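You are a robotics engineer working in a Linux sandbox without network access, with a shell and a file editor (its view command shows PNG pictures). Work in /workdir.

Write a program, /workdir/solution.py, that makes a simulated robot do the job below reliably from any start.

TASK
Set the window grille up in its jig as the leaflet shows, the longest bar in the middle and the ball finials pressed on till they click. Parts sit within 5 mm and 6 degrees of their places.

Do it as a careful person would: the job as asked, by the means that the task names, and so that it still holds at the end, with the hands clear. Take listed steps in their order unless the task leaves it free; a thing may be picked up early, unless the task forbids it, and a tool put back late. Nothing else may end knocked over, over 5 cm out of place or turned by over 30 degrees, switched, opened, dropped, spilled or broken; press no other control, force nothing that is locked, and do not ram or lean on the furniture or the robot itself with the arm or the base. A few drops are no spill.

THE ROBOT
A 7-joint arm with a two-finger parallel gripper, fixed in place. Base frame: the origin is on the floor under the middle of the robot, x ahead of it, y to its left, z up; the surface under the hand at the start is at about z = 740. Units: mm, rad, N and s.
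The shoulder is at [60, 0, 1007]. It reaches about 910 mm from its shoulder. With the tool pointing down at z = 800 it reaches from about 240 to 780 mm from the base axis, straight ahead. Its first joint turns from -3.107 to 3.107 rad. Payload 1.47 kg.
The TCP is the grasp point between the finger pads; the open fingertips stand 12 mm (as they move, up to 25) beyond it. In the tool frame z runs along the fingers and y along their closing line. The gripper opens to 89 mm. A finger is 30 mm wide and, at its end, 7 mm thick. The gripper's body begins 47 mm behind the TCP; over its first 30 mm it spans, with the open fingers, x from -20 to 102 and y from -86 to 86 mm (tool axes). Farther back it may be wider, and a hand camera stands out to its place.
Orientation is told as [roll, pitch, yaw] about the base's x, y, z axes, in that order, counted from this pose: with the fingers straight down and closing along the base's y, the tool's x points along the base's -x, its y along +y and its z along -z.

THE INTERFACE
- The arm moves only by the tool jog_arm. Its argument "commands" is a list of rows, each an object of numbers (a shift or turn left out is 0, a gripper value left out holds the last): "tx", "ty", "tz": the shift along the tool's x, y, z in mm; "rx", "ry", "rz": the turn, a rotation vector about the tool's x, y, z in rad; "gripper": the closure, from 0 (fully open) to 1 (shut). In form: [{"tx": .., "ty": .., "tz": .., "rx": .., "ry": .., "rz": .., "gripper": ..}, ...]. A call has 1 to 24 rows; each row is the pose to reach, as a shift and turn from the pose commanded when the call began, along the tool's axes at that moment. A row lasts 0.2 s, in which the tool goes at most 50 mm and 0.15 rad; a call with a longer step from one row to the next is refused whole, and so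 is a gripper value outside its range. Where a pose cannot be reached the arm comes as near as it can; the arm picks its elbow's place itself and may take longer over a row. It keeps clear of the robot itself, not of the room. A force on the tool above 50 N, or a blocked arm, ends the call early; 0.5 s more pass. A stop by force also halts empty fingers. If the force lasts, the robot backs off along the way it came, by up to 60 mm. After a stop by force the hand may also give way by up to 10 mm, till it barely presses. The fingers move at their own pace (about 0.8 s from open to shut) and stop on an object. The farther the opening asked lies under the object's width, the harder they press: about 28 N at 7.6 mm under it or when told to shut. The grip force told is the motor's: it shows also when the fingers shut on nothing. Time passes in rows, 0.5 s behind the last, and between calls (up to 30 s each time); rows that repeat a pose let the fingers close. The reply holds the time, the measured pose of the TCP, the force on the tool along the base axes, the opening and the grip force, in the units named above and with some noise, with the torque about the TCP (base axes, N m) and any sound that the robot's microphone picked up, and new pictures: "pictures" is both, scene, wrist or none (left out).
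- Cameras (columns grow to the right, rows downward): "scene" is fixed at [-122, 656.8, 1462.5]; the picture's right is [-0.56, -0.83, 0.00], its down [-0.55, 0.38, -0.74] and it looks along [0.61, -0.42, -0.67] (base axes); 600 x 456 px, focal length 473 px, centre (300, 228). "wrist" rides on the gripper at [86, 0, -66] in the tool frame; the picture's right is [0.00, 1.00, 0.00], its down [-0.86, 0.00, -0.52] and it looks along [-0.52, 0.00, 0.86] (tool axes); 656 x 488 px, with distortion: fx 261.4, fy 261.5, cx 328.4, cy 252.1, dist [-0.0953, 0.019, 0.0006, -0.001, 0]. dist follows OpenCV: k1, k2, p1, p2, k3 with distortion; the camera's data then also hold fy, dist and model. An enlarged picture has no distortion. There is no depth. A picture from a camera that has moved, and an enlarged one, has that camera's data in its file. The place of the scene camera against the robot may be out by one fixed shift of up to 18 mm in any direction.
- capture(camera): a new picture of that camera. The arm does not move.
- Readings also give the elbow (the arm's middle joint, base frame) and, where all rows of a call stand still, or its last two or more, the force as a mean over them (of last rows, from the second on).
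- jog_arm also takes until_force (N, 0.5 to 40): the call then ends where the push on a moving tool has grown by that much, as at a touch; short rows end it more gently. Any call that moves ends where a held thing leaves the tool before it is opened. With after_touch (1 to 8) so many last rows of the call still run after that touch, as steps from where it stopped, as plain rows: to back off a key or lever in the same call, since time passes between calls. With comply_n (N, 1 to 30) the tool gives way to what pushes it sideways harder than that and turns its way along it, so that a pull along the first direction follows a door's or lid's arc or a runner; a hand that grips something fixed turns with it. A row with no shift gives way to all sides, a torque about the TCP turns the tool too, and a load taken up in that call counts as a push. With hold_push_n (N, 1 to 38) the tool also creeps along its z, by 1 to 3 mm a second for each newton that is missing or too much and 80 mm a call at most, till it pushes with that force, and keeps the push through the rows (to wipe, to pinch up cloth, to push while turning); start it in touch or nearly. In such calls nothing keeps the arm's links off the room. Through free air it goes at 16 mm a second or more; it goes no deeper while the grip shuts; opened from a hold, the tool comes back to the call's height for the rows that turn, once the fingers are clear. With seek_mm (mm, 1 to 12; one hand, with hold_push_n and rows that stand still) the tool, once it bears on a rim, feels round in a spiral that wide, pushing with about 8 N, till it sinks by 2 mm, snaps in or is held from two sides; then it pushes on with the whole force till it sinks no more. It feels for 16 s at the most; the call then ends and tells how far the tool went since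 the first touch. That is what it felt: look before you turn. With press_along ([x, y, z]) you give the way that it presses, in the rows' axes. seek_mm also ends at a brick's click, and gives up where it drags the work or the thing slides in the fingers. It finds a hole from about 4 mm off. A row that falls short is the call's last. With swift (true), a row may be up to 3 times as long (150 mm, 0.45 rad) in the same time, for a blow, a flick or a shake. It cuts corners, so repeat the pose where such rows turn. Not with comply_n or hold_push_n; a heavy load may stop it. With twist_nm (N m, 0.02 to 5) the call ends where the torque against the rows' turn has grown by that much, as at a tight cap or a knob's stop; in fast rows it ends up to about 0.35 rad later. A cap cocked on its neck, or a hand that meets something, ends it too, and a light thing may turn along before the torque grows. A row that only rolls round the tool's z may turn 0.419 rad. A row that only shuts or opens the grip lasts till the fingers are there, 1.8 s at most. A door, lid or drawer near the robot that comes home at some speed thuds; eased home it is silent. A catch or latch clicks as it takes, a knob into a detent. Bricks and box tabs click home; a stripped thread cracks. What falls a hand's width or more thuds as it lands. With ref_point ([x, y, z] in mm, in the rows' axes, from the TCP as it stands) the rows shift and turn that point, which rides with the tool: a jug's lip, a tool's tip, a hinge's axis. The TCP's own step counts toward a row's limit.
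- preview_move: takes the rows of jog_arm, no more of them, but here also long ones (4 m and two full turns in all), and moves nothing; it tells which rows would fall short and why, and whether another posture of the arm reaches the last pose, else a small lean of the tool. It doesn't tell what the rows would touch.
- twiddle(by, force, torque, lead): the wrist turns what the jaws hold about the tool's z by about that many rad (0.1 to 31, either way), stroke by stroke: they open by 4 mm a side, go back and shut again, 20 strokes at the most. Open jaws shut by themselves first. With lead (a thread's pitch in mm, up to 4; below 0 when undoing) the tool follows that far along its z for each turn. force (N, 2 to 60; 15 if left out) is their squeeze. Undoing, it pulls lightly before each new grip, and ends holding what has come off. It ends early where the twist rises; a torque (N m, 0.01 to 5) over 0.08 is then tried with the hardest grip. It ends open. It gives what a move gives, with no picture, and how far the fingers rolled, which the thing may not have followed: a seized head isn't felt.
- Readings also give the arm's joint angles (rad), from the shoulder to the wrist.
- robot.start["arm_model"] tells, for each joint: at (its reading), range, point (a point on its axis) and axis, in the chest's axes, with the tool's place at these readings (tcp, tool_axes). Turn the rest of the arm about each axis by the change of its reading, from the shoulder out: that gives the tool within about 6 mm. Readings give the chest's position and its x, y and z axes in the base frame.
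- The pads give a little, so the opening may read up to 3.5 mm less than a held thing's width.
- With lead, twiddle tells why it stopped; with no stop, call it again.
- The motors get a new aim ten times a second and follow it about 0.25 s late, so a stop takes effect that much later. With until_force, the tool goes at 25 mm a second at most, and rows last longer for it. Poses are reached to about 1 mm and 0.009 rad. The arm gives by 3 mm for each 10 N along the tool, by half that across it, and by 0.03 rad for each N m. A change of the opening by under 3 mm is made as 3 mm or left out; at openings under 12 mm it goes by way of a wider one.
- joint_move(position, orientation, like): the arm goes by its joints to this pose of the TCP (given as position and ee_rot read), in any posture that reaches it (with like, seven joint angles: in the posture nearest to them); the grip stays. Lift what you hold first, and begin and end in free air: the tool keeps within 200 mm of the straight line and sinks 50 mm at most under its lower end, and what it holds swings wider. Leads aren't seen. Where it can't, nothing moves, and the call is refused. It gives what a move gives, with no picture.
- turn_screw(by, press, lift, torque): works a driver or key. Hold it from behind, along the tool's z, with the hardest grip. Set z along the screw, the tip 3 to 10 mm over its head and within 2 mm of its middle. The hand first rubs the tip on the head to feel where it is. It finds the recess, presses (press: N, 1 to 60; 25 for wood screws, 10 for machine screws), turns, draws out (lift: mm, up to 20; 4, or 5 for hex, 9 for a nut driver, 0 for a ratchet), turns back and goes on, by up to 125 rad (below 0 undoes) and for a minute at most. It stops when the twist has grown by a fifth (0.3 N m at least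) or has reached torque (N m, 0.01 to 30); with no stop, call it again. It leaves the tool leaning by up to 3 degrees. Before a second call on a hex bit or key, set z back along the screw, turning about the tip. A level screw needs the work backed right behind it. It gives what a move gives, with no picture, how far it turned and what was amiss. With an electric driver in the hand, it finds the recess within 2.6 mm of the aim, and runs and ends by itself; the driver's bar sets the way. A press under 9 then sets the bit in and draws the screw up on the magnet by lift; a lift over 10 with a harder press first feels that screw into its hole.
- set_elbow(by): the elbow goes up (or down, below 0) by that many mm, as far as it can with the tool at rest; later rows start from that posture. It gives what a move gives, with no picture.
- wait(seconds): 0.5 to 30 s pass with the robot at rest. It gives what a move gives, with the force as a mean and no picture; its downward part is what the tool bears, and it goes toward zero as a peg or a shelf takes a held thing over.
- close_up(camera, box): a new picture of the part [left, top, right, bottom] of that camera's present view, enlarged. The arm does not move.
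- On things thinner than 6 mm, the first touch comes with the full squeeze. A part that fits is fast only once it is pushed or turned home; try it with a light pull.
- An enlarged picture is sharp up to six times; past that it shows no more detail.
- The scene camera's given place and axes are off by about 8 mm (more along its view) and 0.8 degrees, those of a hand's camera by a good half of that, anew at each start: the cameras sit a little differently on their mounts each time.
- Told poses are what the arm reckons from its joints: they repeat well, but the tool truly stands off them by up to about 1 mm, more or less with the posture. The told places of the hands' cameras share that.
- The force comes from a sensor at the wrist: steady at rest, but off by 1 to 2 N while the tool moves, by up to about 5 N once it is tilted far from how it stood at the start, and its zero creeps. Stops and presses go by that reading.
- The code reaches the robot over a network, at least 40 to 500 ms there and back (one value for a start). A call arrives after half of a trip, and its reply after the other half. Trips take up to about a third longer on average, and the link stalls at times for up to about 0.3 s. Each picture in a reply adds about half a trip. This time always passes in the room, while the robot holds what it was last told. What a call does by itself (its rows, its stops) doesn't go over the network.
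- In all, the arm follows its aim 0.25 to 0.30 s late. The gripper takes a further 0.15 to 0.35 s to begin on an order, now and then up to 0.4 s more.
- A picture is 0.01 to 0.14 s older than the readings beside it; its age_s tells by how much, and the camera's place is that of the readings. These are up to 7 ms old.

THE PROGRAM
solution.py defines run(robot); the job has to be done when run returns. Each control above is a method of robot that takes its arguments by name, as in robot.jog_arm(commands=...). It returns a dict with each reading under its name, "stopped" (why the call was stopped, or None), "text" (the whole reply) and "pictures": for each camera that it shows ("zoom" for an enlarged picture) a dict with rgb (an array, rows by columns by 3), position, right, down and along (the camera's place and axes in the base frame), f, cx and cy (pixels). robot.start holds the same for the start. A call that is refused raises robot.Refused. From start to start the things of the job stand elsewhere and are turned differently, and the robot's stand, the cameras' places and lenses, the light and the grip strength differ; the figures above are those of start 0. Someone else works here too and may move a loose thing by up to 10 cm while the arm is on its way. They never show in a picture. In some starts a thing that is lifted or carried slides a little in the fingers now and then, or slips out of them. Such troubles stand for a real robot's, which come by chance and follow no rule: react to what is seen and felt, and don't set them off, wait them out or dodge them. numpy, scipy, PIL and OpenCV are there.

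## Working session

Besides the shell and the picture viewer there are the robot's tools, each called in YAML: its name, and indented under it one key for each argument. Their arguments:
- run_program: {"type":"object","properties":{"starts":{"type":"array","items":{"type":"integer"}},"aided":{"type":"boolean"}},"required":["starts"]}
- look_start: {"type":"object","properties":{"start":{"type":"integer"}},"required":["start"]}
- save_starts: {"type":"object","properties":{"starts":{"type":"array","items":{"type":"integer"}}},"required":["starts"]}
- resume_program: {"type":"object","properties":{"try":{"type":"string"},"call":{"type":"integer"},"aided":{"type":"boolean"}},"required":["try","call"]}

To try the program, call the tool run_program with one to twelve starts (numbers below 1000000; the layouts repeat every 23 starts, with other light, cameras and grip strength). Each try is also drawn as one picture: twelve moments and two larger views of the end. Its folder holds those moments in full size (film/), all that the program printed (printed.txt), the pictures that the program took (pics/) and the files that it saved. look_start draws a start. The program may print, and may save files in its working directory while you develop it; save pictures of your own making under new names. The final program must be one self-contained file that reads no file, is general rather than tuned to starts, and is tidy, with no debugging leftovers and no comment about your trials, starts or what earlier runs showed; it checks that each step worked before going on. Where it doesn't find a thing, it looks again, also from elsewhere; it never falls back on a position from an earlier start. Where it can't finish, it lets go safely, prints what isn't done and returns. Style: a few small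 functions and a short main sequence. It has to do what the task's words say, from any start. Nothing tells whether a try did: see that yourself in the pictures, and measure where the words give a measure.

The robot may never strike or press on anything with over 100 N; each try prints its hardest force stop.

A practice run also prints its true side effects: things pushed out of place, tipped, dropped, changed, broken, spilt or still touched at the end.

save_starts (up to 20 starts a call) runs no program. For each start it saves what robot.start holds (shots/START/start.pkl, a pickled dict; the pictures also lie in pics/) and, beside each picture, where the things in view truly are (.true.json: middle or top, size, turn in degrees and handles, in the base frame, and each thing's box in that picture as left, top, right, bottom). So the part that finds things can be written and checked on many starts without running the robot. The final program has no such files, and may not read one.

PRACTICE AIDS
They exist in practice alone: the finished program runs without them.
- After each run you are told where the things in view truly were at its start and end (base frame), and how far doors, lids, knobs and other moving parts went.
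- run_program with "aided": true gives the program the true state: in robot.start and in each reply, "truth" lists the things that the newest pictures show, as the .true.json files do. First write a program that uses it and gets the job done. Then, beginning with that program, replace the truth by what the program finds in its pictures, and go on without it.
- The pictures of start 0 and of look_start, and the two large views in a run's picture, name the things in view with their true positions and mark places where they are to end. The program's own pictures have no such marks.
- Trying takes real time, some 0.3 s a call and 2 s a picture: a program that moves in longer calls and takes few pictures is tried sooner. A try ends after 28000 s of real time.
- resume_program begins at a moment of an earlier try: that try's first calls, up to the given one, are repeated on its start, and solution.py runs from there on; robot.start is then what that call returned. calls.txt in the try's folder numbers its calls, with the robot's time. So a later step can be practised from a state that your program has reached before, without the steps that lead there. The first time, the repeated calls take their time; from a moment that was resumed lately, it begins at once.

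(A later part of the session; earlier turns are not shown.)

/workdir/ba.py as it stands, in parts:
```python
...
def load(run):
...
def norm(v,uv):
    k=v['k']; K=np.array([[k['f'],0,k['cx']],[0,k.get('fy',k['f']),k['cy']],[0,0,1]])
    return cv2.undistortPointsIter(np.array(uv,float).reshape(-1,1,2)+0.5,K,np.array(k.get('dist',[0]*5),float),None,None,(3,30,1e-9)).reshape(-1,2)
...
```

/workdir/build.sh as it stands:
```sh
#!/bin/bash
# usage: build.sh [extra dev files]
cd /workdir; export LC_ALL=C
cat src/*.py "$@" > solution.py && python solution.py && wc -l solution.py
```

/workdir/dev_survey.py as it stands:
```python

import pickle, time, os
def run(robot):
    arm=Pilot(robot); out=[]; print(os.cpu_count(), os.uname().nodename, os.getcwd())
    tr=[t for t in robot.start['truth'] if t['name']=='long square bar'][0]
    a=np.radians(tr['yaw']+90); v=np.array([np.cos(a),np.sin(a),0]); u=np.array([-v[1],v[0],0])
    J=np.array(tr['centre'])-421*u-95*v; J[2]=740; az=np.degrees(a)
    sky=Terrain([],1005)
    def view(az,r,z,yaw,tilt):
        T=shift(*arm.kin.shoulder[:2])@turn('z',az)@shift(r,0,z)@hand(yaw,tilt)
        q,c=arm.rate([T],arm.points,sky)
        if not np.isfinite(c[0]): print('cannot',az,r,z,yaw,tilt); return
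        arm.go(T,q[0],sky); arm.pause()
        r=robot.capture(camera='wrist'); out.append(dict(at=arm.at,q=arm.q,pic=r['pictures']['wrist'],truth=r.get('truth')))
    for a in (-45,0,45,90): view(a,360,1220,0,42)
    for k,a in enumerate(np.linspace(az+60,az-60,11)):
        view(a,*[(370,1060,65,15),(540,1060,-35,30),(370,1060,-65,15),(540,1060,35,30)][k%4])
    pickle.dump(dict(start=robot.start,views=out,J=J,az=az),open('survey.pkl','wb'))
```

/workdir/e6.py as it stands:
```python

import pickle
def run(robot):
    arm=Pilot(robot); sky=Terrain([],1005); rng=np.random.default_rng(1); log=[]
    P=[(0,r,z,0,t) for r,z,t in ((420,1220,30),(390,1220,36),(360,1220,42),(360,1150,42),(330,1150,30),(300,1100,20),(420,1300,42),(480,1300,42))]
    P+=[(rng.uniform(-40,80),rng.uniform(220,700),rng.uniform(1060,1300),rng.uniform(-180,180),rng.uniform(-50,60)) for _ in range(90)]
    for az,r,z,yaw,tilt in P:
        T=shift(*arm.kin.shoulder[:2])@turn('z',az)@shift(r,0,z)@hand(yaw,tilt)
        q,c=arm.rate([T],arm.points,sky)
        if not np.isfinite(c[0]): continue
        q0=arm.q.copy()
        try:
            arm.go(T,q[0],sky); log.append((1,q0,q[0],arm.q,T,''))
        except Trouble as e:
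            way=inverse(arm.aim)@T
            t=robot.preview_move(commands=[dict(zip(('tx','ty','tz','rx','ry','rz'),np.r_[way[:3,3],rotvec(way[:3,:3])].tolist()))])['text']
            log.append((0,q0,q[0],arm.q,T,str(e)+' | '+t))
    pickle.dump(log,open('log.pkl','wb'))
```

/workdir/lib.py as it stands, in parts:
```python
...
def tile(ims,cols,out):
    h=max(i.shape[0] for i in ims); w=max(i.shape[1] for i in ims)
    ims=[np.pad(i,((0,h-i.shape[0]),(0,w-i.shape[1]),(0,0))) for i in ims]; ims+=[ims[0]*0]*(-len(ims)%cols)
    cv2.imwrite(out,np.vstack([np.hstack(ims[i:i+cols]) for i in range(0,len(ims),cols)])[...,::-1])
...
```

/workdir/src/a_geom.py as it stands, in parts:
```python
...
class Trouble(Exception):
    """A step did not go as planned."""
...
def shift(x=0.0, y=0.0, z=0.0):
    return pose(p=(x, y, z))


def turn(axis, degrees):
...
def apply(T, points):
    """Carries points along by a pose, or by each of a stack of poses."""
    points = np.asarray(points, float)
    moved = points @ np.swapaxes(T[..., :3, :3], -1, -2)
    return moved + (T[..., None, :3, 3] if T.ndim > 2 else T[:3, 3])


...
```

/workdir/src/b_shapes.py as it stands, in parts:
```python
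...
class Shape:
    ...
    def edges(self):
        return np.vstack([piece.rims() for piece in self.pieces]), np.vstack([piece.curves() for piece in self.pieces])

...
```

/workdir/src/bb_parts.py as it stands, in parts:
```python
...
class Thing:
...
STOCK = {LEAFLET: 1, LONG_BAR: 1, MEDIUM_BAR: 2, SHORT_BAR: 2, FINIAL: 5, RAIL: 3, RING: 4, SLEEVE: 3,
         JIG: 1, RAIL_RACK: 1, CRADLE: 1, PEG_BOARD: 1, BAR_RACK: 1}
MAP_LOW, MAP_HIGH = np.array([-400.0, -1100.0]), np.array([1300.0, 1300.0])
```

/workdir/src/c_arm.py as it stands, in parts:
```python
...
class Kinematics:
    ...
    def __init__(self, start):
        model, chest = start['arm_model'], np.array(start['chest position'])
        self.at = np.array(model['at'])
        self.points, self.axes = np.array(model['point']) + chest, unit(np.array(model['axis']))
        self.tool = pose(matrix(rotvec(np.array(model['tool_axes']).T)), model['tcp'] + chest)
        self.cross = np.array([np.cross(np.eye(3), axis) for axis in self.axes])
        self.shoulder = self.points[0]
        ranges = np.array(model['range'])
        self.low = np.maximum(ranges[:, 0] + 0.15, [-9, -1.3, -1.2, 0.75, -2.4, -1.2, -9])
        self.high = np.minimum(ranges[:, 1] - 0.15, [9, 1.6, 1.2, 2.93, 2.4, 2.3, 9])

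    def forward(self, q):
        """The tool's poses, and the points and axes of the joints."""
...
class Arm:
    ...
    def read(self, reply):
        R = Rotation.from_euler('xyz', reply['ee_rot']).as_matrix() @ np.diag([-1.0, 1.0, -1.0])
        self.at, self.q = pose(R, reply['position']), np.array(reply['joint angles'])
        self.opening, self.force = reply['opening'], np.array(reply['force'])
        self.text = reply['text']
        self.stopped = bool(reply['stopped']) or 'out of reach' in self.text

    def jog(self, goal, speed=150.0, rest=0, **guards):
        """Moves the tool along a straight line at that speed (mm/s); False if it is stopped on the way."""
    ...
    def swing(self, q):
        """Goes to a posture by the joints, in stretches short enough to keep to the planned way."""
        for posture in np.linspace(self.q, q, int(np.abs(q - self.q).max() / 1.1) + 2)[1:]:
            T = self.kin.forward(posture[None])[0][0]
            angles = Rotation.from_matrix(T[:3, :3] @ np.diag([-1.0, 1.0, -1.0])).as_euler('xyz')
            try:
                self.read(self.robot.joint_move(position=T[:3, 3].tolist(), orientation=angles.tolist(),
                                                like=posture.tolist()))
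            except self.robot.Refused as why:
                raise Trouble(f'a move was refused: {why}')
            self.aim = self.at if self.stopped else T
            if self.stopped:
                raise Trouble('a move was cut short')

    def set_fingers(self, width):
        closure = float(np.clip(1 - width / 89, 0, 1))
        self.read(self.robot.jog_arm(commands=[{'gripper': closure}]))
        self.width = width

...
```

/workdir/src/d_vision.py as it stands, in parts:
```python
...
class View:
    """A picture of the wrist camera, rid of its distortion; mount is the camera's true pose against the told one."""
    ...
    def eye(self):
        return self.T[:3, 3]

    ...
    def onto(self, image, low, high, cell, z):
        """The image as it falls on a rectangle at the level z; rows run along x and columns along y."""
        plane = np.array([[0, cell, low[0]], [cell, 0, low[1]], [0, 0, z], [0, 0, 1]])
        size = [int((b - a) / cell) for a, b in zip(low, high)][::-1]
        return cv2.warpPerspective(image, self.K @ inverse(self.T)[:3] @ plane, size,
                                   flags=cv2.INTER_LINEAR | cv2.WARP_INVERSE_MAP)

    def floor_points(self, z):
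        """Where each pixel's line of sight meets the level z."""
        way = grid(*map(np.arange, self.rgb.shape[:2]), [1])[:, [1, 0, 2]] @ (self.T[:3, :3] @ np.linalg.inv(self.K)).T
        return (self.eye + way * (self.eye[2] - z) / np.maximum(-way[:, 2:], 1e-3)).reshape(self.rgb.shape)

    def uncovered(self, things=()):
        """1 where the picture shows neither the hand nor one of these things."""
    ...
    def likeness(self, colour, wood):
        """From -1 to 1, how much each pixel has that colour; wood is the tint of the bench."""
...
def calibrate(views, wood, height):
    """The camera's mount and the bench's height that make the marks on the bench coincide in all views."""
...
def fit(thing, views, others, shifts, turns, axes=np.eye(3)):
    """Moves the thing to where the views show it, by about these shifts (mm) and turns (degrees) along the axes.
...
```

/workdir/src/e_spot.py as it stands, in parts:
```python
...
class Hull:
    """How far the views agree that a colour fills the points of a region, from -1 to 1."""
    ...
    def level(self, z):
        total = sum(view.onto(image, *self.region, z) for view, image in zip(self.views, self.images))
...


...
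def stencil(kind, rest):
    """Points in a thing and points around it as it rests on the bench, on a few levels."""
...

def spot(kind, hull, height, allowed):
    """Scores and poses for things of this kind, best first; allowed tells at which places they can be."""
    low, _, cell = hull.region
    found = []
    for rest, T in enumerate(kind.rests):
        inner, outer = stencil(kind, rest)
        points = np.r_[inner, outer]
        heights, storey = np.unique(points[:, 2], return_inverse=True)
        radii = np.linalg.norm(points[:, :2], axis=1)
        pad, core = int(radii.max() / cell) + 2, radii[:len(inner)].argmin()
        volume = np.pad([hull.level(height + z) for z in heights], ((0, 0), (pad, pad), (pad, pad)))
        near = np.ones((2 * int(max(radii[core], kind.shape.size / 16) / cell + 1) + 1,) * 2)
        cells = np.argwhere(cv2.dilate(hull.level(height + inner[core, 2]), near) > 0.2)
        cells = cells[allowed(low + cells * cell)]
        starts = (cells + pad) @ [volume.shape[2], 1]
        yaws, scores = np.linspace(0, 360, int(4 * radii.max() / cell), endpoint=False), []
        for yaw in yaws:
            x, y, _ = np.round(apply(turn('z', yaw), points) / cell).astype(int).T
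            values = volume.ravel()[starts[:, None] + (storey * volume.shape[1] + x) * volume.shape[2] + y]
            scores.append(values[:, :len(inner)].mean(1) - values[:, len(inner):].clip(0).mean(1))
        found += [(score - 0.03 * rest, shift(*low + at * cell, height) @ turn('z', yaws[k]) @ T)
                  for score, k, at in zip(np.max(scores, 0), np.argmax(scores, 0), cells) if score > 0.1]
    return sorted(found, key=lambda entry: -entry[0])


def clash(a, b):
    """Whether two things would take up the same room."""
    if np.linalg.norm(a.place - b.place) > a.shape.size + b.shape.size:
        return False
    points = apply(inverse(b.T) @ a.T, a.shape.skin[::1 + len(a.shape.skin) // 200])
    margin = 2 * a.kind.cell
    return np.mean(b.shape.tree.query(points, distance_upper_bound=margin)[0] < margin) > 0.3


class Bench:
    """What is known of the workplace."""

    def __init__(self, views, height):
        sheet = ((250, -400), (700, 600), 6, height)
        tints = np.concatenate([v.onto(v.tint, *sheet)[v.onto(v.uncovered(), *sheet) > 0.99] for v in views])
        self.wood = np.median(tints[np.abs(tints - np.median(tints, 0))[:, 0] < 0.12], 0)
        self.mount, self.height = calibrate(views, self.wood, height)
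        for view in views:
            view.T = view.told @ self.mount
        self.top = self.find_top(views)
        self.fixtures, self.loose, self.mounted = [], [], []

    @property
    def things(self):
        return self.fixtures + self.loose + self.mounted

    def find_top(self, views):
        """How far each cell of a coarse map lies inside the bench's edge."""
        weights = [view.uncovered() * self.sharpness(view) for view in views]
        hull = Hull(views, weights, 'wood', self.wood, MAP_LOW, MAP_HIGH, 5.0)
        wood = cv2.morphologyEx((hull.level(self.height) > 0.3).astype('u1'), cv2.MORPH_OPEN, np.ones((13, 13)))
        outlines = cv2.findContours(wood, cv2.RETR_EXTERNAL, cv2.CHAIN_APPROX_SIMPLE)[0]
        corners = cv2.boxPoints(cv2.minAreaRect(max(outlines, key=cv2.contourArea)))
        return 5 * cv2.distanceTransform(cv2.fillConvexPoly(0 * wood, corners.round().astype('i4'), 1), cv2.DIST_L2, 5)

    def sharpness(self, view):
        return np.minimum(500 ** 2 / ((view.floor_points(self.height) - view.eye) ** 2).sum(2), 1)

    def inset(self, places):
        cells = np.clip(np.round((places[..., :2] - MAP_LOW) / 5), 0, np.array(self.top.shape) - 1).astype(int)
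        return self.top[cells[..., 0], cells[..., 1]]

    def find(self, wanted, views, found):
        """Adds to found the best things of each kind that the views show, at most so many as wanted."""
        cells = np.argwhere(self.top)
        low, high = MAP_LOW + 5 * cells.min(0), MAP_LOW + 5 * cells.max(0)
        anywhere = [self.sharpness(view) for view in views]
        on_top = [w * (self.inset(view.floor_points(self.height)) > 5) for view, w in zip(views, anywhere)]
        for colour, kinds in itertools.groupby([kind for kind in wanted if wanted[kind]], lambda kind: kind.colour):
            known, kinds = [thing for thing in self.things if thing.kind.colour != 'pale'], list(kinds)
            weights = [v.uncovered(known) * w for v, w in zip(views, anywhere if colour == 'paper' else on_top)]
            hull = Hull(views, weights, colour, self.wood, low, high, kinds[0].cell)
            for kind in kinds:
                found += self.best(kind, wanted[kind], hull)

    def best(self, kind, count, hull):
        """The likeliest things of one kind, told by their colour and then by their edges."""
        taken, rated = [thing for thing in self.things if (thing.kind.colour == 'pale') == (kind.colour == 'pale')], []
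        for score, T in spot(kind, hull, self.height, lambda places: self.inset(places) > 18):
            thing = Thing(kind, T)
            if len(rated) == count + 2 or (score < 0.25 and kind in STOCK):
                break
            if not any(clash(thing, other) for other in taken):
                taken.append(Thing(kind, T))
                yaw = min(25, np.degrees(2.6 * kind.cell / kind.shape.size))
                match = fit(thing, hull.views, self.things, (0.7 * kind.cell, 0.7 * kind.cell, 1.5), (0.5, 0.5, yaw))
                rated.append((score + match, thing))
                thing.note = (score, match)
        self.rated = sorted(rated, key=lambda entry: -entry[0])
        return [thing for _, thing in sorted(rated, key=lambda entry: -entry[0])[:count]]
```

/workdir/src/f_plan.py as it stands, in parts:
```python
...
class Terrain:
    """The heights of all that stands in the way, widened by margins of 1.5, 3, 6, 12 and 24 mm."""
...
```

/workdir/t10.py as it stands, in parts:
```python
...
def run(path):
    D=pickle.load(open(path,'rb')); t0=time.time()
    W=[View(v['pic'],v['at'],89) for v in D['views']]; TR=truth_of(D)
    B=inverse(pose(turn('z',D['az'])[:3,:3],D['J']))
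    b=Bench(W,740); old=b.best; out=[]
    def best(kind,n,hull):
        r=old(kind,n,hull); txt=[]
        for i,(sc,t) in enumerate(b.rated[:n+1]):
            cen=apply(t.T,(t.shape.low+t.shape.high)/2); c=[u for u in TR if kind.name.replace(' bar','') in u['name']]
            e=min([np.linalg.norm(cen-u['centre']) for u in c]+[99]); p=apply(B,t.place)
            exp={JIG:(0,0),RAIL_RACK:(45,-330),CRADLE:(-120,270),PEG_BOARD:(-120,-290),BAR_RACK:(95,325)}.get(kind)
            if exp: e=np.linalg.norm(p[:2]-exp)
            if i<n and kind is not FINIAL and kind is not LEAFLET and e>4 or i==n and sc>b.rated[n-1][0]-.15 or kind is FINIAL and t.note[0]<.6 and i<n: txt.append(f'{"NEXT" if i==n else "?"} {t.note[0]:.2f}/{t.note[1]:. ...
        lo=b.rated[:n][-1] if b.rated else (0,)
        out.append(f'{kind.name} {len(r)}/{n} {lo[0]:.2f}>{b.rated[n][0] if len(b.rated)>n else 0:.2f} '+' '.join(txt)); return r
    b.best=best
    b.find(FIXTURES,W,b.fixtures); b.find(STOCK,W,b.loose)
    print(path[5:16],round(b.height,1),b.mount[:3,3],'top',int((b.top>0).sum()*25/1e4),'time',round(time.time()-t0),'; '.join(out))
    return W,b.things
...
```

run_program:
  starts: [4]

```text
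start 4: the program ran to its end; ended at 335 s after 207 calls; force stops 0; side effects: none; picture: runs/012_start4/film.png
truly, at the start (base frame, mm): punched rail middle [500.0, -430.0, 766.0], turned -90.0 degrees; punched rail middle [560.0, -434.0, 766.0], turned -89.0 degrees; punched rail middle [610.0, -430.0, 766.0], turned -90.0 degrees; short square bar middle [605.0, 129.0, 844.0], turned -90.0 degrees; medium square bar middle [605.0, 273.0, 857.0], turned -90.0 degrees; long square bar middle [605.0, 321.0, 869.0], turned -90.0 degrees; medium square bar middle [605.0, 225.0, 857.0], turned -90.0 degrees; short square bar middle [605.0, 177.0, 844.0], turned -90.0 degrees; knuckled sleeve middle [601.0, -14.0, 770.0], turned -37.0 degrees; knuckled sleeve middle [740.0, 55.0, 770.0], turned 67.0 degrees; knuckled sleeve middle [402.0, -92.0, 770.0], turned -21.0 degrees; scroll ring middle [540.0, 102.0, 763.0], turned 94.0 degrees; scroll ring middle [553.0, 233.0, 763.0], turned 78.0 degrees; scroll ring middle [430.0, 51.0, 763.0], turned -71.0 degrees; scroll ring middle [326.0, 313.0, 763.0], turned -140.0 degrees; ball finial middle [637.0, -251.0, 750.0], turned -145.0 degrees
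truly, at the end (base frame, mm): punched rail middle [500.0, -430.0, 766.0], turned -90.0 degrees; punched rail middle [560.0, -434.0, 766.0], turned -89.0 degrees; punched rail middle [610.0, -430.0, 766.0], turned -90.0 degrees; short square bar middle [605.0, 129.0, 844.0], turned -90.0 degrees; medium square bar middle [605.0, 273.0, 857.0], turned -90.0 degrees; long square bar middle [605.0, 321.0, 869.0], turned -90.0 degrees; medium square bar middle [605.0, 225.0, 857.0], turned -90.0 degrees; short square bar middle [605.0, 177.0, 844.0], turned -90.0 degrees; knuckled sleeve middle [601.0, -14.0, 770.0], turned -37.0 degrees; knuckled sleeve middle [740.0, 55.0, 770.0], turned 67.0 degrees; knuckled sleeve middle [402.0, -92.0, 770.0], turned -21.0 degrees; scroll ring middle [540.0, 102.0, 763.0], turned 94.0 degrees; scroll ring middle [553.0, 233.0, 763.0], turned 78.0 degrees; scroll ring middle [430.0, 51.0, 763.0], turned -71.0 degrees; scroll ring middle [326.0, 313.0, 763.0], turned -140.0 degrees; ball finial middle [637.0, -251.0, 750.0], turned -145.0 degrees
```

```bash
cd /workdir && python - <<'E'
import pickle,numpy as np,glob
np.set_printoptions(suppress=True,precision=2,linewidth=200)
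log=pickle.load(open(sorted(glob.glob('runs/012*/log.pkl'))[0],'rb'))
for ok,q0,q,q1,T,t in log:
    if not ok: print('NO',q,'at',q1,T[:3,3].round(),t[:260])
    elif np.abs(q-q1).max()>.25: print('dev',q,q1)
Q=np.array([l[3] for l in log if l[0]]); print(len(log),len(Q),Q.min(0),Q.max(0))
E
```

```text
dev [-0.33 -0.02  0.    1.71 -0.18  1.78 -0.51] [ 0.01 -0.02 -0.34  1.71 -0.19  1.78 -0.51]
dev [ 0.88 -0.03  0.    1.53 -0.26  1.76 -1.19] [ 0.61 -0.04  0.26  1.53 -0.25  1.75 -1.19]
dev [-0.31 -0.01 -0.    1.47  0.33  1.85 -2.02] [-0.04 -0.01 -0.28  1.47  0.33  1.85 -2.01]
63 63 [-1.04 -0.95 -0.34  0.78 -0.81  0.57 -2.79] [1.55 0.64 0.36 2.57 0.76 2.27 2.8 ]
```

```bash
cd /workdir && python - <<'E'
s=open('e6.py').read()
a=s.index('    P=['); b=s.index('    for az,r')
s=s[:a]+'''    P=[(az,r,z,0,t) for az in (-45,-44,-20,0,45,90,-70) for r,z,t in ((420,1220,30),(360,1220,42),(390,1220,36))]
'''+s[b:]
open('e6.py','w').write(s)
E
./build.sh e6.py
```

```text
912 solution.py
```

run_program:
  starts: [4]

```text
start 4: the program ran to its end; ended at 50 s after 46 calls; force stops 0; side effects: none; picture: runs/013_start4/film.png
truly, at the start (base frame, mm): punched rail middle [500.0, -430.0, 766.0], turned -90.0 degrees; punched rail middle [560.0, -434.0, 766.0], turned -89.0 degrees; punched rail middle [610.0, -430.0, 766.0], turned -90.0 degrees; short square bar middle [605.0, 129.0, 844.0], turned -90.0 degrees; medium square bar middle [605.0, 273.0, 857.0], turned -90.0 degrees; long square bar middle [605.0, 321.0, 869.0], turned -90.0 degrees; medium square bar middle [605.0, 225.0, 857.0], turned -90.0 degrees; short square bar middle [605.0, 177.0, 844.0], turned -90.0 degrees; knuckled sleeve middle [601.0, -14.0, 770.0], turned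 -37.0 degrees; knuckled sleeve middle [740.0, 55.0, 770.0], turned 67.0 degrees; knuckled sleeve middle [402.0, -92.0, 770.0], turned -21.0 degrees; scroll ring middle [540.0, 102.0, 763.0], turned 94.0 degrees; scroll ring middle [553.0, 233.0, 763.0], turned 78.0 degrees; scroll ring middle [430.0, 51.0, 763.0], turned -71.0 degrees; scroll ring middle [326.0, 313.0, 763.0], turned -140.0 degrees; ball finial middle [637.0, -251.0, 750.0], turned -145.0 degrees
truly, at the end (base frame, mm): punched rail middle [500.0, -430.0, 766.0], turned -90.0 degrees; punched rail middle [560.0, -434.0, 766.0], turned -89.0 degrees; punched rail middle [610.0, -430.0, 766.0], turned -90.0 degrees; short square bar middle [605.0, 129.0, 844.0], turned -90.0 degrees; medium square bar middle [605.0, 273.0, 857.0], turned -90.0 degrees; long square bar middle [605.0, 321.0, 869.0], turned -90.0 degrees; medium square bar middle [605.0, 225.0, 857.0], turned -90.0 degrees; short square bar middle [605.0, 177.0, 844.0], turned -90.0 degrees; knuckled sleeve middle [601.0, -14.0, 770.0], turned -37.0 degrees; knuckled sleeve middle [740.0, 55.0, 770.0], turned 67.0 degrees; knuckled sleeve middle [402.0, -92.0, 770.0], turned -21.0 degrees; scroll ring middle [540.0, 102.0, 763.0], turned 94.0 degrees; scroll ring middle [553.0, 233.0, 763.0], turned 78.0 degrees; scroll ring middle [430.0, 51.0, 763.0], turned -71.0 degrees; scroll ring middle [326.0, 313.0, 763.0], turned -140.0 degrees; ball finial middle [637.0, -251.0, 750.0], turned -145.0 degrees
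```

```bash
cd /workdir && python - <<'E'
import pickle,numpy as np,glob
np.set_printoptions(suppress=True,precision=2,linewidth=200)
log=pickle.load(open(sorted(glob.glob('runs/013*/log.pkl'))[0],'rb'))
for ok,q0,q,q1,T,t in log:
    print(ok,q,T[:3,3].round(),t[:300])
log=pickle.load(open(sorted(glob.glob('runs/012*/log.pkl'))[0],'rb'))
print([l[3][:2].round(2).tolist() for l in log if l[3][1]<-.6])
E
```

```text
1 [-0.79 -0.53  0.    2.01 -0.    1.14  0.  ] [ 357. -297. 1220.] 
0 [-0.79 -0.88  0.    2.33 -0.    0.96  0.  ] [ 314. -255. 1220.] a move was refused: it found no way there; nothing moved | every row is in reach
1 [-0.79 -0.7   0.    2.18 -0.    1.04  0.  ] [ 336. -276. 1220.] 
1 [-0.77 -0.53  0.    2.01 -0.    1.14  0.  ] [ 362. -292. 1220.] 
0 [-0.77 -0.88  0.    2.33 -0.    0.96  0.  ] [ 319. -250. 1220.] a move was refused: it found no way there; nothing moved | every row is in reach
1 [-0.77 -0.7   0.    2.18 -0.    1.04  0.  ] [ 340. -271. 1220.] 
1 [-0.35 -0.53  0.    2.01 -0.    1.14  0.  ] [ 455. -144. 1220.] 
1 [-0.35 -0.88  0.    2.33 -0.    0.96  0.  ] [ 398. -123. 1220.] 
1 [-0.35 -0.7   0.    2.18 -0.    1.04  0.  ] [ 426. -133. 1220.] 
1 [ 0.   -0.53  0.    2.01 -0.    1.14  0.  ] [ 480.    0. 1220.] 
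1 [ 0.   -0.88  0.    2.33 -0.    0.96  0.  ] [ 420.    0. 1220.] 
1 [ 0.   -0.7   0.    2.18 -0.    1.04  0.  ] [ 450.    0. 1220.] 
1 [ 0.79 -0.53  0.    2.01 -0.    1.14  0.  ] [ 357.  297. 1220.] 
1 [ 0.79 -0.88  0.    2.33 -0.    0.96  0.  ] [ 314.  255. 1220.] 
1 [ 0.79 -0.7   0.    2.18 -0.    1.04  0.  ] [ 336.  276. 1220.] 
1 [ 1.57 -0.53  0.    2.01 -0.    1.14  0.  ] [  60.  420. 1220.] 
1 [ 1.57 -0.88  0.    2.33 -0.    0.96  0.  ] [  60.  360. 1220.] 
1 [ 1.57 -0.7   0.    2.18 -0.    1.04  0.  ] [  60.  390. 1220.] 
1 [-1.22 -0.53  0.    2.01 -0.    1.14  0.  ] [ 204. -395. 1220.] 
0 [-1.22 -0.88  0.    2.33 -0.    0.96  0.  ] [ 183. -338. 1220.] a move was refused: it found no way there; nothing moved | every row is in reach
0 [-1.22 -0.7   0.    2.18 -0.    1.04  0.  ] [ 193. -366. 1220.] a move was refused: it found no way there; nothing moved | every row is in reach
[[0.0, -0.7], [0.01, -0.88], [0.0, -0.95], [0.0, -0.9], [0.0, -0.91], [-0.12, -0.65], [-0.49, -0.7], [0.12, -0.92], [0.43, -0.85], [-0.33, -0.65], [-0.17, -0.61], [0.5, -0.89], [0.53, -0.84], [-0.09, -0.87], [0.73, -0.81]]
```

```bash
cd /workdir && python - <<'E'
p='src/c_arm.py'; s=open(p).read()
s=s.replace("[-9, -1.3, -1.2, 0.75","[-9, -0.62, -1.2, 0.75")
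a=s.index("            try:\n                self.read(self.robot.joint_move"); b=s.index("    def set_fingers")
s=s[:a]+'''            try:
                self.read(self.robot.joint_move(position=T[:3, 3].tolist(), orientation=angles.tolist(),
                                                like=posture.tolist()))
                self.aim = self.at if self.stopped else T
            except self.robot.Refused:
                all(self.jog(T) for T in self.kin.forward(np.linspace(self.q, posture, 9))[0][1:])
            if self.stopped:
                raise Trouble('a move was cut short')

'''+s[b:]
open(p,'w').write(s)
s=open('dev_survey.py').read()
s=s.replace("view(a,360,1220,0,42)","view(a,420,1220,0,30)").replace("; print(os.cpu_count(), os.uname().nodename, os.getcwd())","")
open('dev_survey.py','w').write(s)
E
./build.sh dev_survey.py
```

```text
913 solution.py
```

run_program:
  starts: [0,6]
  aided: true

```text
start 0: the program ran to its end; ended at 100 s after 74 calls; force stops 0; side effects: none; picture: runs/014_start0/film.png
truly, at the start (base frame, mm): punched rail middle [764.0, 9.0, 766.0], turned -46.0 degrees; punched rail middle [802.0, 47.0, 766.0], turned -46.0 degrees; punched rail middle [841.0, 92.0, 766.0], turned -45.0 degrees; short square bar middle [443.0, 484.0, 844.0], turned -45.0 degrees; medium square bar middle [341.0, 586.0, 857.0], turned -45.0 degrees; long square bar middle [307.0, 619.0, 869.0], turned -45.0 degrees; medium square bar middle [375.0, 552.0, 857.0], turned -45.0 degrees; short square bar middle [409.0, 518.0, 844.0], turned -45.0 degrees; knuckled sleeve middle [472.0, 512.0, 770.0], turned 99.0 degrees; knuckled sleeve middle [594.0, 313.0, 770.0], turned 32.0 degrees; knuckled sleeve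 middle [477.0, 143.0, 770.0], turned -172.0 degrees; scroll ring middle [237.0, 559.0, 763.0], turned -65.0 degrees; scroll ring middle [334.0, 338.0, 763.0], turned 146.0 degrees; scroll ring middle [551.0, 523.0, 763.0], turned 19.0 degrees; scroll ring middle [257.0, 254.0, 763.0], turned 78.0 degrees; ball finial middle [388.0, 139.0, 750.0], turned 171.0 degrees
truly, at the end (base frame, mm): punched rail middle [764.0, 9.0, 766.0], turned -46.0 degrees; punched rail middle [802.0, 47.0, 766.0], turned -46.0 degrees; punched rail middle [841.0, 92.0, 766.0], turned -45.0 degrees; short square bar middle [443.0, 484.0, 844.0], turned -45.0 degrees; medium square bar middle [341.0, 586.0, 857.0], turned -45.0 degrees; long square bar middle [307.0, 619.0, 869.0], turned -45.0 degrees; medium square bar middle [375.0, 552.0, 857.0], turned -45.0 degrees; short square bar middle [409.0, 518.0, 844.0], turned -45.0 degrees; knuckled sleeve middle [472.0, 512.0, 770.0], turned 99.0 degrees; knuckled sleeve middle [594.0, 313.0, 770.0], turned 32.0 degrees; knuckled sleeve middle [477.0, 143.0, 770.0], turned -172.0 degrees; scroll ring middle [237.0, 559.0, 763.0], turned -65.0 degrees; scroll ring middle [334.0, 338.0, 763.0], turned 146.0 degrees; scroll ring middle [551.0, 523.0, 763.0], turned 19.0 degrees; scroll ring middle [257.0, 254.0, 763.0], turned 78.0 degrees; ball finial middle [388.0, 139.0, 750.0], turned 171.0 degrees

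start 6: the program ran to its end; ended at 82 s after 73 calls; force stops 0; side effects: none; picture: runs/014_start6/film.png
truly, at the start (base frame, mm): punched rail middle [440.0, -481.0, 766.0], turned -90.0 degrees; punched rail middle [505.0, -480.0, 766.0], turned -90.0 degrees; punched rail middle [558.0, -483.0, 766.0], turned -84.0 degrees; short square bar middle [555.0, 79.0, 844.0], turned -90.0 degrees; medium square bar middle [555.0, 223.0, 857.0], turned -90.0 degrees; long square bar middle [555.0, 271.0, 869.0], turned -90.0 degrees; medium square bar middle [555.0, 175.0, 857.0], turned -90.0 degrees; short square bar middle [555.0, 127.0, 844.0], turned -90.0 degrees; knuckled sleeve middle [627.0, -12.0, 770.0], turned 55.0 degrees; knuckled sleeve middle [367.0, -114.0, 770.0], turned 73.0 degrees; knuckled sleeve middle [566.0, -244.0, 770.0], turned 86.0 degrees; scroll ring middle [396.0, 101.0, 763.0], turned -179.0 degrees; scroll ring middle [282.0, -166.0, 763.0], turned 33.0 degrees; scroll ring middle [378.0, -52.0, 748.0], turned -98.0 degrees; scroll ring middle [308.0, -97.0, 763.0], turned -51.0 degrees; ball finial middle [387.0, -209.0, 750.0], turned -97.0 degrees
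truly, at the end (base frame, mm): punched rail middle [440.0, -481.0, 766.0], turned -90.0 degrees; punched rail middle [505.0, -480.0, 766.0], turned -90.0 degrees; punched rail middle [558.0, -483.0, 766.0], turned -84.0 degrees; knuckled sleeve middle [627.0, -12.0, 770.0], turned 55.0 degrees; knuckled sleeve middle [367.0, -114.0, 770.0], turned 73.0 degrees; knuckled sleeve middle [566.0, -244.0, 770.0], turned 86.0 degrees; scroll ring middle [396.0, 101.0, 763.0], turned -179.0 degrees; scroll ring middle [282.0, -166.0, 763.0], turned 33.0 degrees; scroll ring middle [378.0, -52.0, 748.0], turned -98.0 degrees; scroll ring middle [308.0, -97.0, 763.0], turned -51.0 degrees; ball finial middle [387.0, -209.0, 750.0], turned -97.0 degrees; ball finial middle [378.0, -338.0, 751.0], turned -114.0 degrees; ball finial middle [385.0, -438.0, 750.0], turned -128.0 degrees; ball finial middle [283.0, -462.0, 750.0], turned 158.0 degrees; ball finial middle [238.0, -516.0, 750.0], turned -175.0 degrees
```

```bash
cd /workdir && export OMP_NUM_THREADS=1 && python - <<'E'
p='src/e_spot.py'; s=open(p).read()
a=s.index('def spot('); b=s.index('def clash(')
s=s[:a]+'''def spot(kind, hull, height, allowed):
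    """Scores and poses for things of this kind, best first; allowed tells at which places they can be."""
    low, _, cell = hull.region
    found = []
    for rest, T in enumerate(kind.rests):
        inner, outer = stencil(kind, rest)
        points = np.r_[inner, outer]
        heights, storey = np.unique(points[:, 2], return_inverse=True)
        radii = np.linalg.norm(points[:, :2], axis=1)
        pad, core = int(radii.max() / cell) + 2, radii[:len(inner)].argmin()
        volume = np.pad([hull.level(height + z) for z in heights], ((0, 0), (pad, pad), (pad, pad)))
        near = np.ones((2 * int(max(radii[core], kind.shape.size / 16) / cell + 1) + 1,) * 2)
        cells = np.argwhere(cv2.dilate(hull.level(height + inner[core, 2]), near) > 0.2)
        cells = cells[allowed(low + cells * cell)]
        starts = (cells + pad) @ [volume.shape[2], 1]
        yaws = np.linspace(0, 360, int(4 * radii.max() / cell), endpoint=False)
        scores = np.zeros((len(yaws), len(cells)), 'f4')
        for yaw, score in zip(yaws, scores):
            x, y, _ = np.round(apply(turn('z', yaw), points) / cell).astype(int).T
            steps = (storey * volume.shape[1] + x) * volume.shape[2] + y
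            likely = volume.ravel()[steps[:20, None] + starts].mean(0) > 0.1
            values = volume.ravel()[steps[:, None] + starts[likely]]
            score[likely] = values[:len(inner)].mean(0) - values[len(inner):].clip(0).mean(0)
        found += [(score - 0.03 * rest, shift(*low + at * cell, height) @ turn('z', yaws[k]) @ T)
                  for score, k, at in zip(scores.max(0), scores.argmax(0), cells) if score > 0.1]
    return sorted(found, key=lambda entry: -entry[0])


'''+s[b:]
a=s.index('class Bench:')
s=s[:a]+'''class Bench:
    """What is known of the workplace: the bench itself, and the things that are fixed, loose or mounted."""

    def __init__(self, views, height):
        sheet = ((250, -400), (700, 600), 6, height)
        tints = np.concatenate([v.onto(v.tint, *sheet)[v.onto(v.uncovered(), *sheet) > 0.99] for v in views])
        self.wood = np.median(tints[np.abs(tints - np.median(tints, 0))[:, 0] < 0.12], 0)
        self.mount, self.height = np.eye(4), height
        self.fixtures, self.loose, self.mounted = [], [], []
        self.find_top(views)

    @property
    def things(self):
        return self.fixtures + self.loose + self.mounted

    def terrain(self, without=None, more=()):
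        return Terrain([thing for thing in self.things if thing is not without] + list(more), self.height)

    def gauge(self, views):
        """Finds out how the camera sits on the hand and where exactly the bench's top is."""
        self.mount, self.height = calibrate(views, self.wood, self.height)
        for view in views:
            view.T = view.told @ self.mount
        self.find_top(views)

    def find_top(self, views):
        """Maps how far each place lies inside the bench's edge."""
        weights = [view.uncovered() * self.sharpness(view) for view in views]
        hull = Hull(views, weights, 'wood', self.wood, MAP_LOW, MAP_HIGH, 5.0)
        wood = cv2.medianBlur((hull.level(self.height) > 0.15).astype('u1'), 7)
        wood = cv2.morphologyEx(wood, cv2.MORPH_OPEN, cv2.getStructuringElement(cv2.MORPH_ELLIPSE, (11, 11)))
        outlines = cv2.findContours(wood, cv2.RETR_EXTERNAL, cv2.CHAIN_APPROX_SIMPLE)[0]
        if not outlines:
            raise Trouble('no bench is to be seen')
        corners = cv2.boxPoints(cv2.minAreaRect(max(outlines, key=cv2.contourArea))).round().astype('i4')
        self.top = 5 * cv2.distanceTransform(cv2.fillConvexPoly(0 * wood, corners, 1), cv2.DIST_L2, 5)

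    def sharpness(self, view):
        return np.minimum(500 ** 2 / ((view.floor_points(self.height) - view.eye) ** 2).sum(2), 1).astype('f4')

    def inset(self, places):
        cells = np.clip(np.round((places[..., :2] - MAP_LOW) / 5), 0, np.array(self.top.shape) - 1).astype(int)
        return self.top[cells[..., 0], cells[..., 1]]

    def missing(self, kind):
        return STOCK[kind] - sum(thing.kind is kind for thing in self.things)

    def find(self, views):
        """Looks in the views for all that is missing."""
        cells = np.argwhere(self.top)
        low, high = MAP_LOW + 5 * cells.min(0), MAP_LOW + 5 * cells.max(0)
        anywhere = [self.sharpness(view) for view in views]
        on_top = [self.inset(view.floor_points(self.height)) > 5 for view in views]
        for colour, kinds in itertools.groupby(filter(self.missing, STOCK), lambda kind: kind.colour):
            known, kinds = [thing for thing in self.things if thing.kind.colour != 'pale'], list(kinds)
            weights = (view.uncovered(known) * sharp * (top | (colour == 'paper'))
                       for view, sharp, top in zip(views, anywhere, on_top))
            hull = Hull(views, weights, colour, self.wood, low, high, min(kind.cell for kind in kinds))
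            for kind in kinds:
                (self.loose if kind.grips else self.fixtures).extend(self.best(kind, self.missing(kind), hull))

    def best(self, kind, count, hull):
        """The likeliest things of one kind, told by their colour and then by their edges."""
        taken, rated = [thing for thing in self.things if (thing.kind.colour == 'pale') == (kind.colour == 'pale')], []
        for score, T in spot(kind, hull, self.height, lambda places: self.inset(places) > 8):
            thing = Thing(kind, T)
            if len(rated) == count + 2 or (score < 0.25 and kind.grips):
                break
            if not any(clash(thing, other) for other in taken):
                taken.append(Thing(kind, T))
                yaw = min(25, np.degrees(2.6 * kind.cell / kind.shape.size))
                match = fit(thing, hull.views, self.things, (0.7 * kind.cell, 0.7 * kind.cell, 1.5), (0.5, 0.5, yaw))
                rated.append((score + match, thing))
                thing.note = (score, match)
        self.rated = sorted(rated, key=lambda entry: -entry[0])
        return [thing for _, thing in sorted(rated, key=lambda entry: -entry[0])[:count]]
'''
open(p,'w').write(s)
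s=open('t10.py').read()
s=s.replace("b=Bench(W,740);","b=Bench(W[:4],740); a0=int((b.top>0).sum()*25/1e4); b.gauge(W);").replace("b.find(FIXTURES,W,b.fixtures); b.find(STOCK,W,b.loose)","b.find(W)").replace("b.mount[:3,3],'top',","'top',a0,")
s=s.replace("out.append(f'{kind.name} {len(r)}/{n} {lo[0]:.2f}>{b.rated[n][0] if len(b.rated)>n else 0:.2f} '+' '.join(txt)); return r","out.append(f'{kind.name[:6]}{\"\" if len(r)==n else \" MISSING\"} {lo[0]:.1f}>{b.rated[n][0] if len(b.rated)>n else 0:.1f} '+' '.join(txt)); return r")
open('t10.py','w').write(s)
E
/usr/bin/time -f '%M KB' python t10.py 014 0 6 & python t10.py 009 4 5 9; wait
```

```text
009_start4/ 738.7 top 101 101 time 46 leafle 1.1>0.5 ; long b 1.1>0.0 ; medium MISSING 0.7>0.0 ; short  MISSING 0.0>0.0 ; finial 0.9>0.7 ? 0.52/0.38 e99 [-164. -343.    9.] ? 0.56/0.33 e99 [-204. -290.    9.]; rail 1.5>0.9 ; ring 1.2>1.0 ? 0.50/0.72 e99 [ 310. -422.   22.] NEXT 0.60/0.42 e1 [-184.  412.   22.]; sleeve 0.7>0.6 NEXT 0.42/0.23 e99 [123. 413.  28.]; jig 0.9>0.5 ; rail r 0.3>0.3 ? 0.11/0.21 e706 [-201.  331.   -3.] NEXT 0.10/0.18 e268 [-201. -224.   -1.]; ring c 0.7>0.6 ? 0.35/0.31 e584 [-122. -314.   -3.] NEXT 0.29/0.31 e77 [-121.  193.   -1.]; peg bo 0.6>0.6 ? 0.32/0.33 e482 [-121.  192.   -3.] NEXT 0.44/0.19 e645 [102. 315.  -0.]; bar ra 0.8>0.4 
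009_start5/ 739.6 top 103 106 time 48 leafle 1.1>0.5 ; long b 1.0>0.6 ; medium 0.5>0.5 ? 0.28/0.25 e94 [ 94. 231. 219.] NEXT 0.32/0.14 e99 [387. 733.   5.]; short  0.5>0.4 ? 0.32/0.15 e99 [358. 734.   5.] NEXT 0.29/0.16 e99 [352. 725.  15.]; finial 0.9>0.9 NEXT 0.66/0.22 e99 [-120. -290.   23.]; rail 1.5>1.0 ; ring 1.0>0.7 ; sleeve 0.9>0.6 ; jig 1.0>0.5 ; rail r 0.4>0.3 NEXT 0.10/0.21 e719 [-201.  346.   -1.]; ring c 0.9>0.6 ; peg bo 0.9>0.6 ; bar ra 0.7>0.3 
009_start9/ 739.5 top 103 105 time 52 leafle 0.6>0.5 NEXT 0.30/0.22 e99 [ 394. -277.    2.]; long b 1.0>0.6 ; medium 0.6>0.5 ? 0.37/0.23 e99 [407. 714.   3.] NEXT 0.30/0.16 e99 [406. 703.  16.]; short  0.6>0.5 ; finial 1.0>1.0 NEXT 0.75/0.21 e99 [ -53. -332.   11.]; rail 1.5>1.0 ; ring 1.0>0.8 ; sleeve 1.0>0.6 ; jig 1.0>0.5 ; rail r MISSING 0.0>0.0 ; ring c 1.0>0.7 ; peg bo 1.0>0.7 ; bar ra 0.8>0.4 bash: /usr/bin/time: No such file or directory
```

```bash
cd /workdir && export OMP_NUM_THREADS=1 && cat >> t10.py <<'E'
    import resource; print('MB',resource.getrusage(0).ru_maxrss//1000)
E
python t10.py 014 0 & python -m cProfile -o v/prof t10.py 014 6; wait; python -c "
import pstats; pstats.Stats('v/prof').sort_stats('cumtime').print_stats('[a-f]_[a-z]+:',14)" | tail -18 | cut -c1-110
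```

```text
014_start0/ 740.2 top 102 103 time 71 leafle 1.1>0.5 ; long b 0.9>0.6 ; medium 0.9>0.0 ; short  0.8>0.0 ; finial 1.1>0.6 ; rail 1.5>0.6 ; ring 1.2>0.7 ; sleeve 0.9>0.4 ; jig 0.9>0.5 ; rail r 0.6>0.0 ; ring c 1.0>0.7 ; peg bo 1.0>0.5 ; bar ra 0.7>0.3 
MB 889
014_start6/ 739.8 top 99 99 time 76 leafle 1.1>0.5 ; long b 0.8>0.0 ; medium MISSING 0.7>0.0 ; short  0.8>0.0 ; finial 0.8>0.0 ? 0.57/0.27 e99 [-170. -301.   10.] ? 0.57/0.27 e99 [-219. -353.   11.]; rail 1.6>0.7 ; ring 1.2>0.7 ; sleeve 1.1>0.5 ; jig 1.0>0.5 ; rail r 0.6>0.0 ; ring c 1.1>0.7 ; peg bo 1.0>0.6 ; bar ra 0.7>0.3 
MB 879

   ncalls  tottime  percall  cumtime  percall filename:lineno(function)
        1    0.012    0.012   67.693   67.693 e_spot:119(find)
       13    0.043    0.003   63.835    4.910 e_spot:133(best)
       41    0.040    0.001   48.724    1.188 d_vision:195(fit)
      123   10.314    0.084   48.660    0.396 d_vision:167(align)
     1895    0.383    0.000   26.876    0.014 d_vision:139(outline)
     1895    1.968    0.001   24.928    0.013 d_vision:125(hidden)
     3285    0.532    0.000   18.762    0.006 b_shapes:86(holds)
     9855    3.642    0.000   17.721    0.002 b_shapes:88(<genexpr>)
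    17097    4.105    0.000   13.850    0.001 b_shapes:12(holds)
       13    3.606    0.277   11.837    0.911 e_spot:35(spot)
        1    0.008    0.008    7.182    7.182 e_spot:90(gauge)
     1256    1.060    0.001    6.356    0.005 d_vision:152(edge_profiles)
        1    0.283    0.283    6.162    6.162 d_vision:93(calibrate)
     5024    0.602    0.000    4.074    0.001 d_vision:158(<genexpr>)
```

```bash
cd /workdir && export OMP_NUM_THREADS=1 && cat > t14.py <<'E'
exec(open('lib.py').read())
D=pickle.load(open(f'runs/014_start6/survey.pkl','rb'))
W=[View(v['pic'],v['at'],89) for v in D['views']]; b=Bench(W[:4],740); b.gauge(W)
ims=[]
for k in (1,2,4,5,6,7):
    v=W[k]; L=v.likeness('black',b.wood); w=v.uncovered()*(b.inset(v.floor_points(740))>5)
    ims+=[cv2.resize(np.clip(v.rgb,0,255).astype('u1'),None,fx=.7,fy=.7),cv2.resize(np.repeat((128+120*L*w).astype('u1')[...,None],3,2),None,fx=.7,fy=.7)]
H=Hull(W,[v.uncovered()*b.sharpness(v)*(b.inset(v.floor_points(740))>5) for v in W],'black',b.wood,np.array([480.,20]),np.array([640.,330]),3.0)
row=[cv2.resize(np.repeat(np.clip(128+120*H.level(740+z)[::-1,::-1],0,255).astype('u1')[...,None],3,2),None,fx=4.7,fy=4.7,interpolation=cv2.INTER_NEAREST) for z in (60,120,180,225)]
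tile(ims+row,4,'v/a.png')
E
python t14.py
```

```text
(no output)
```

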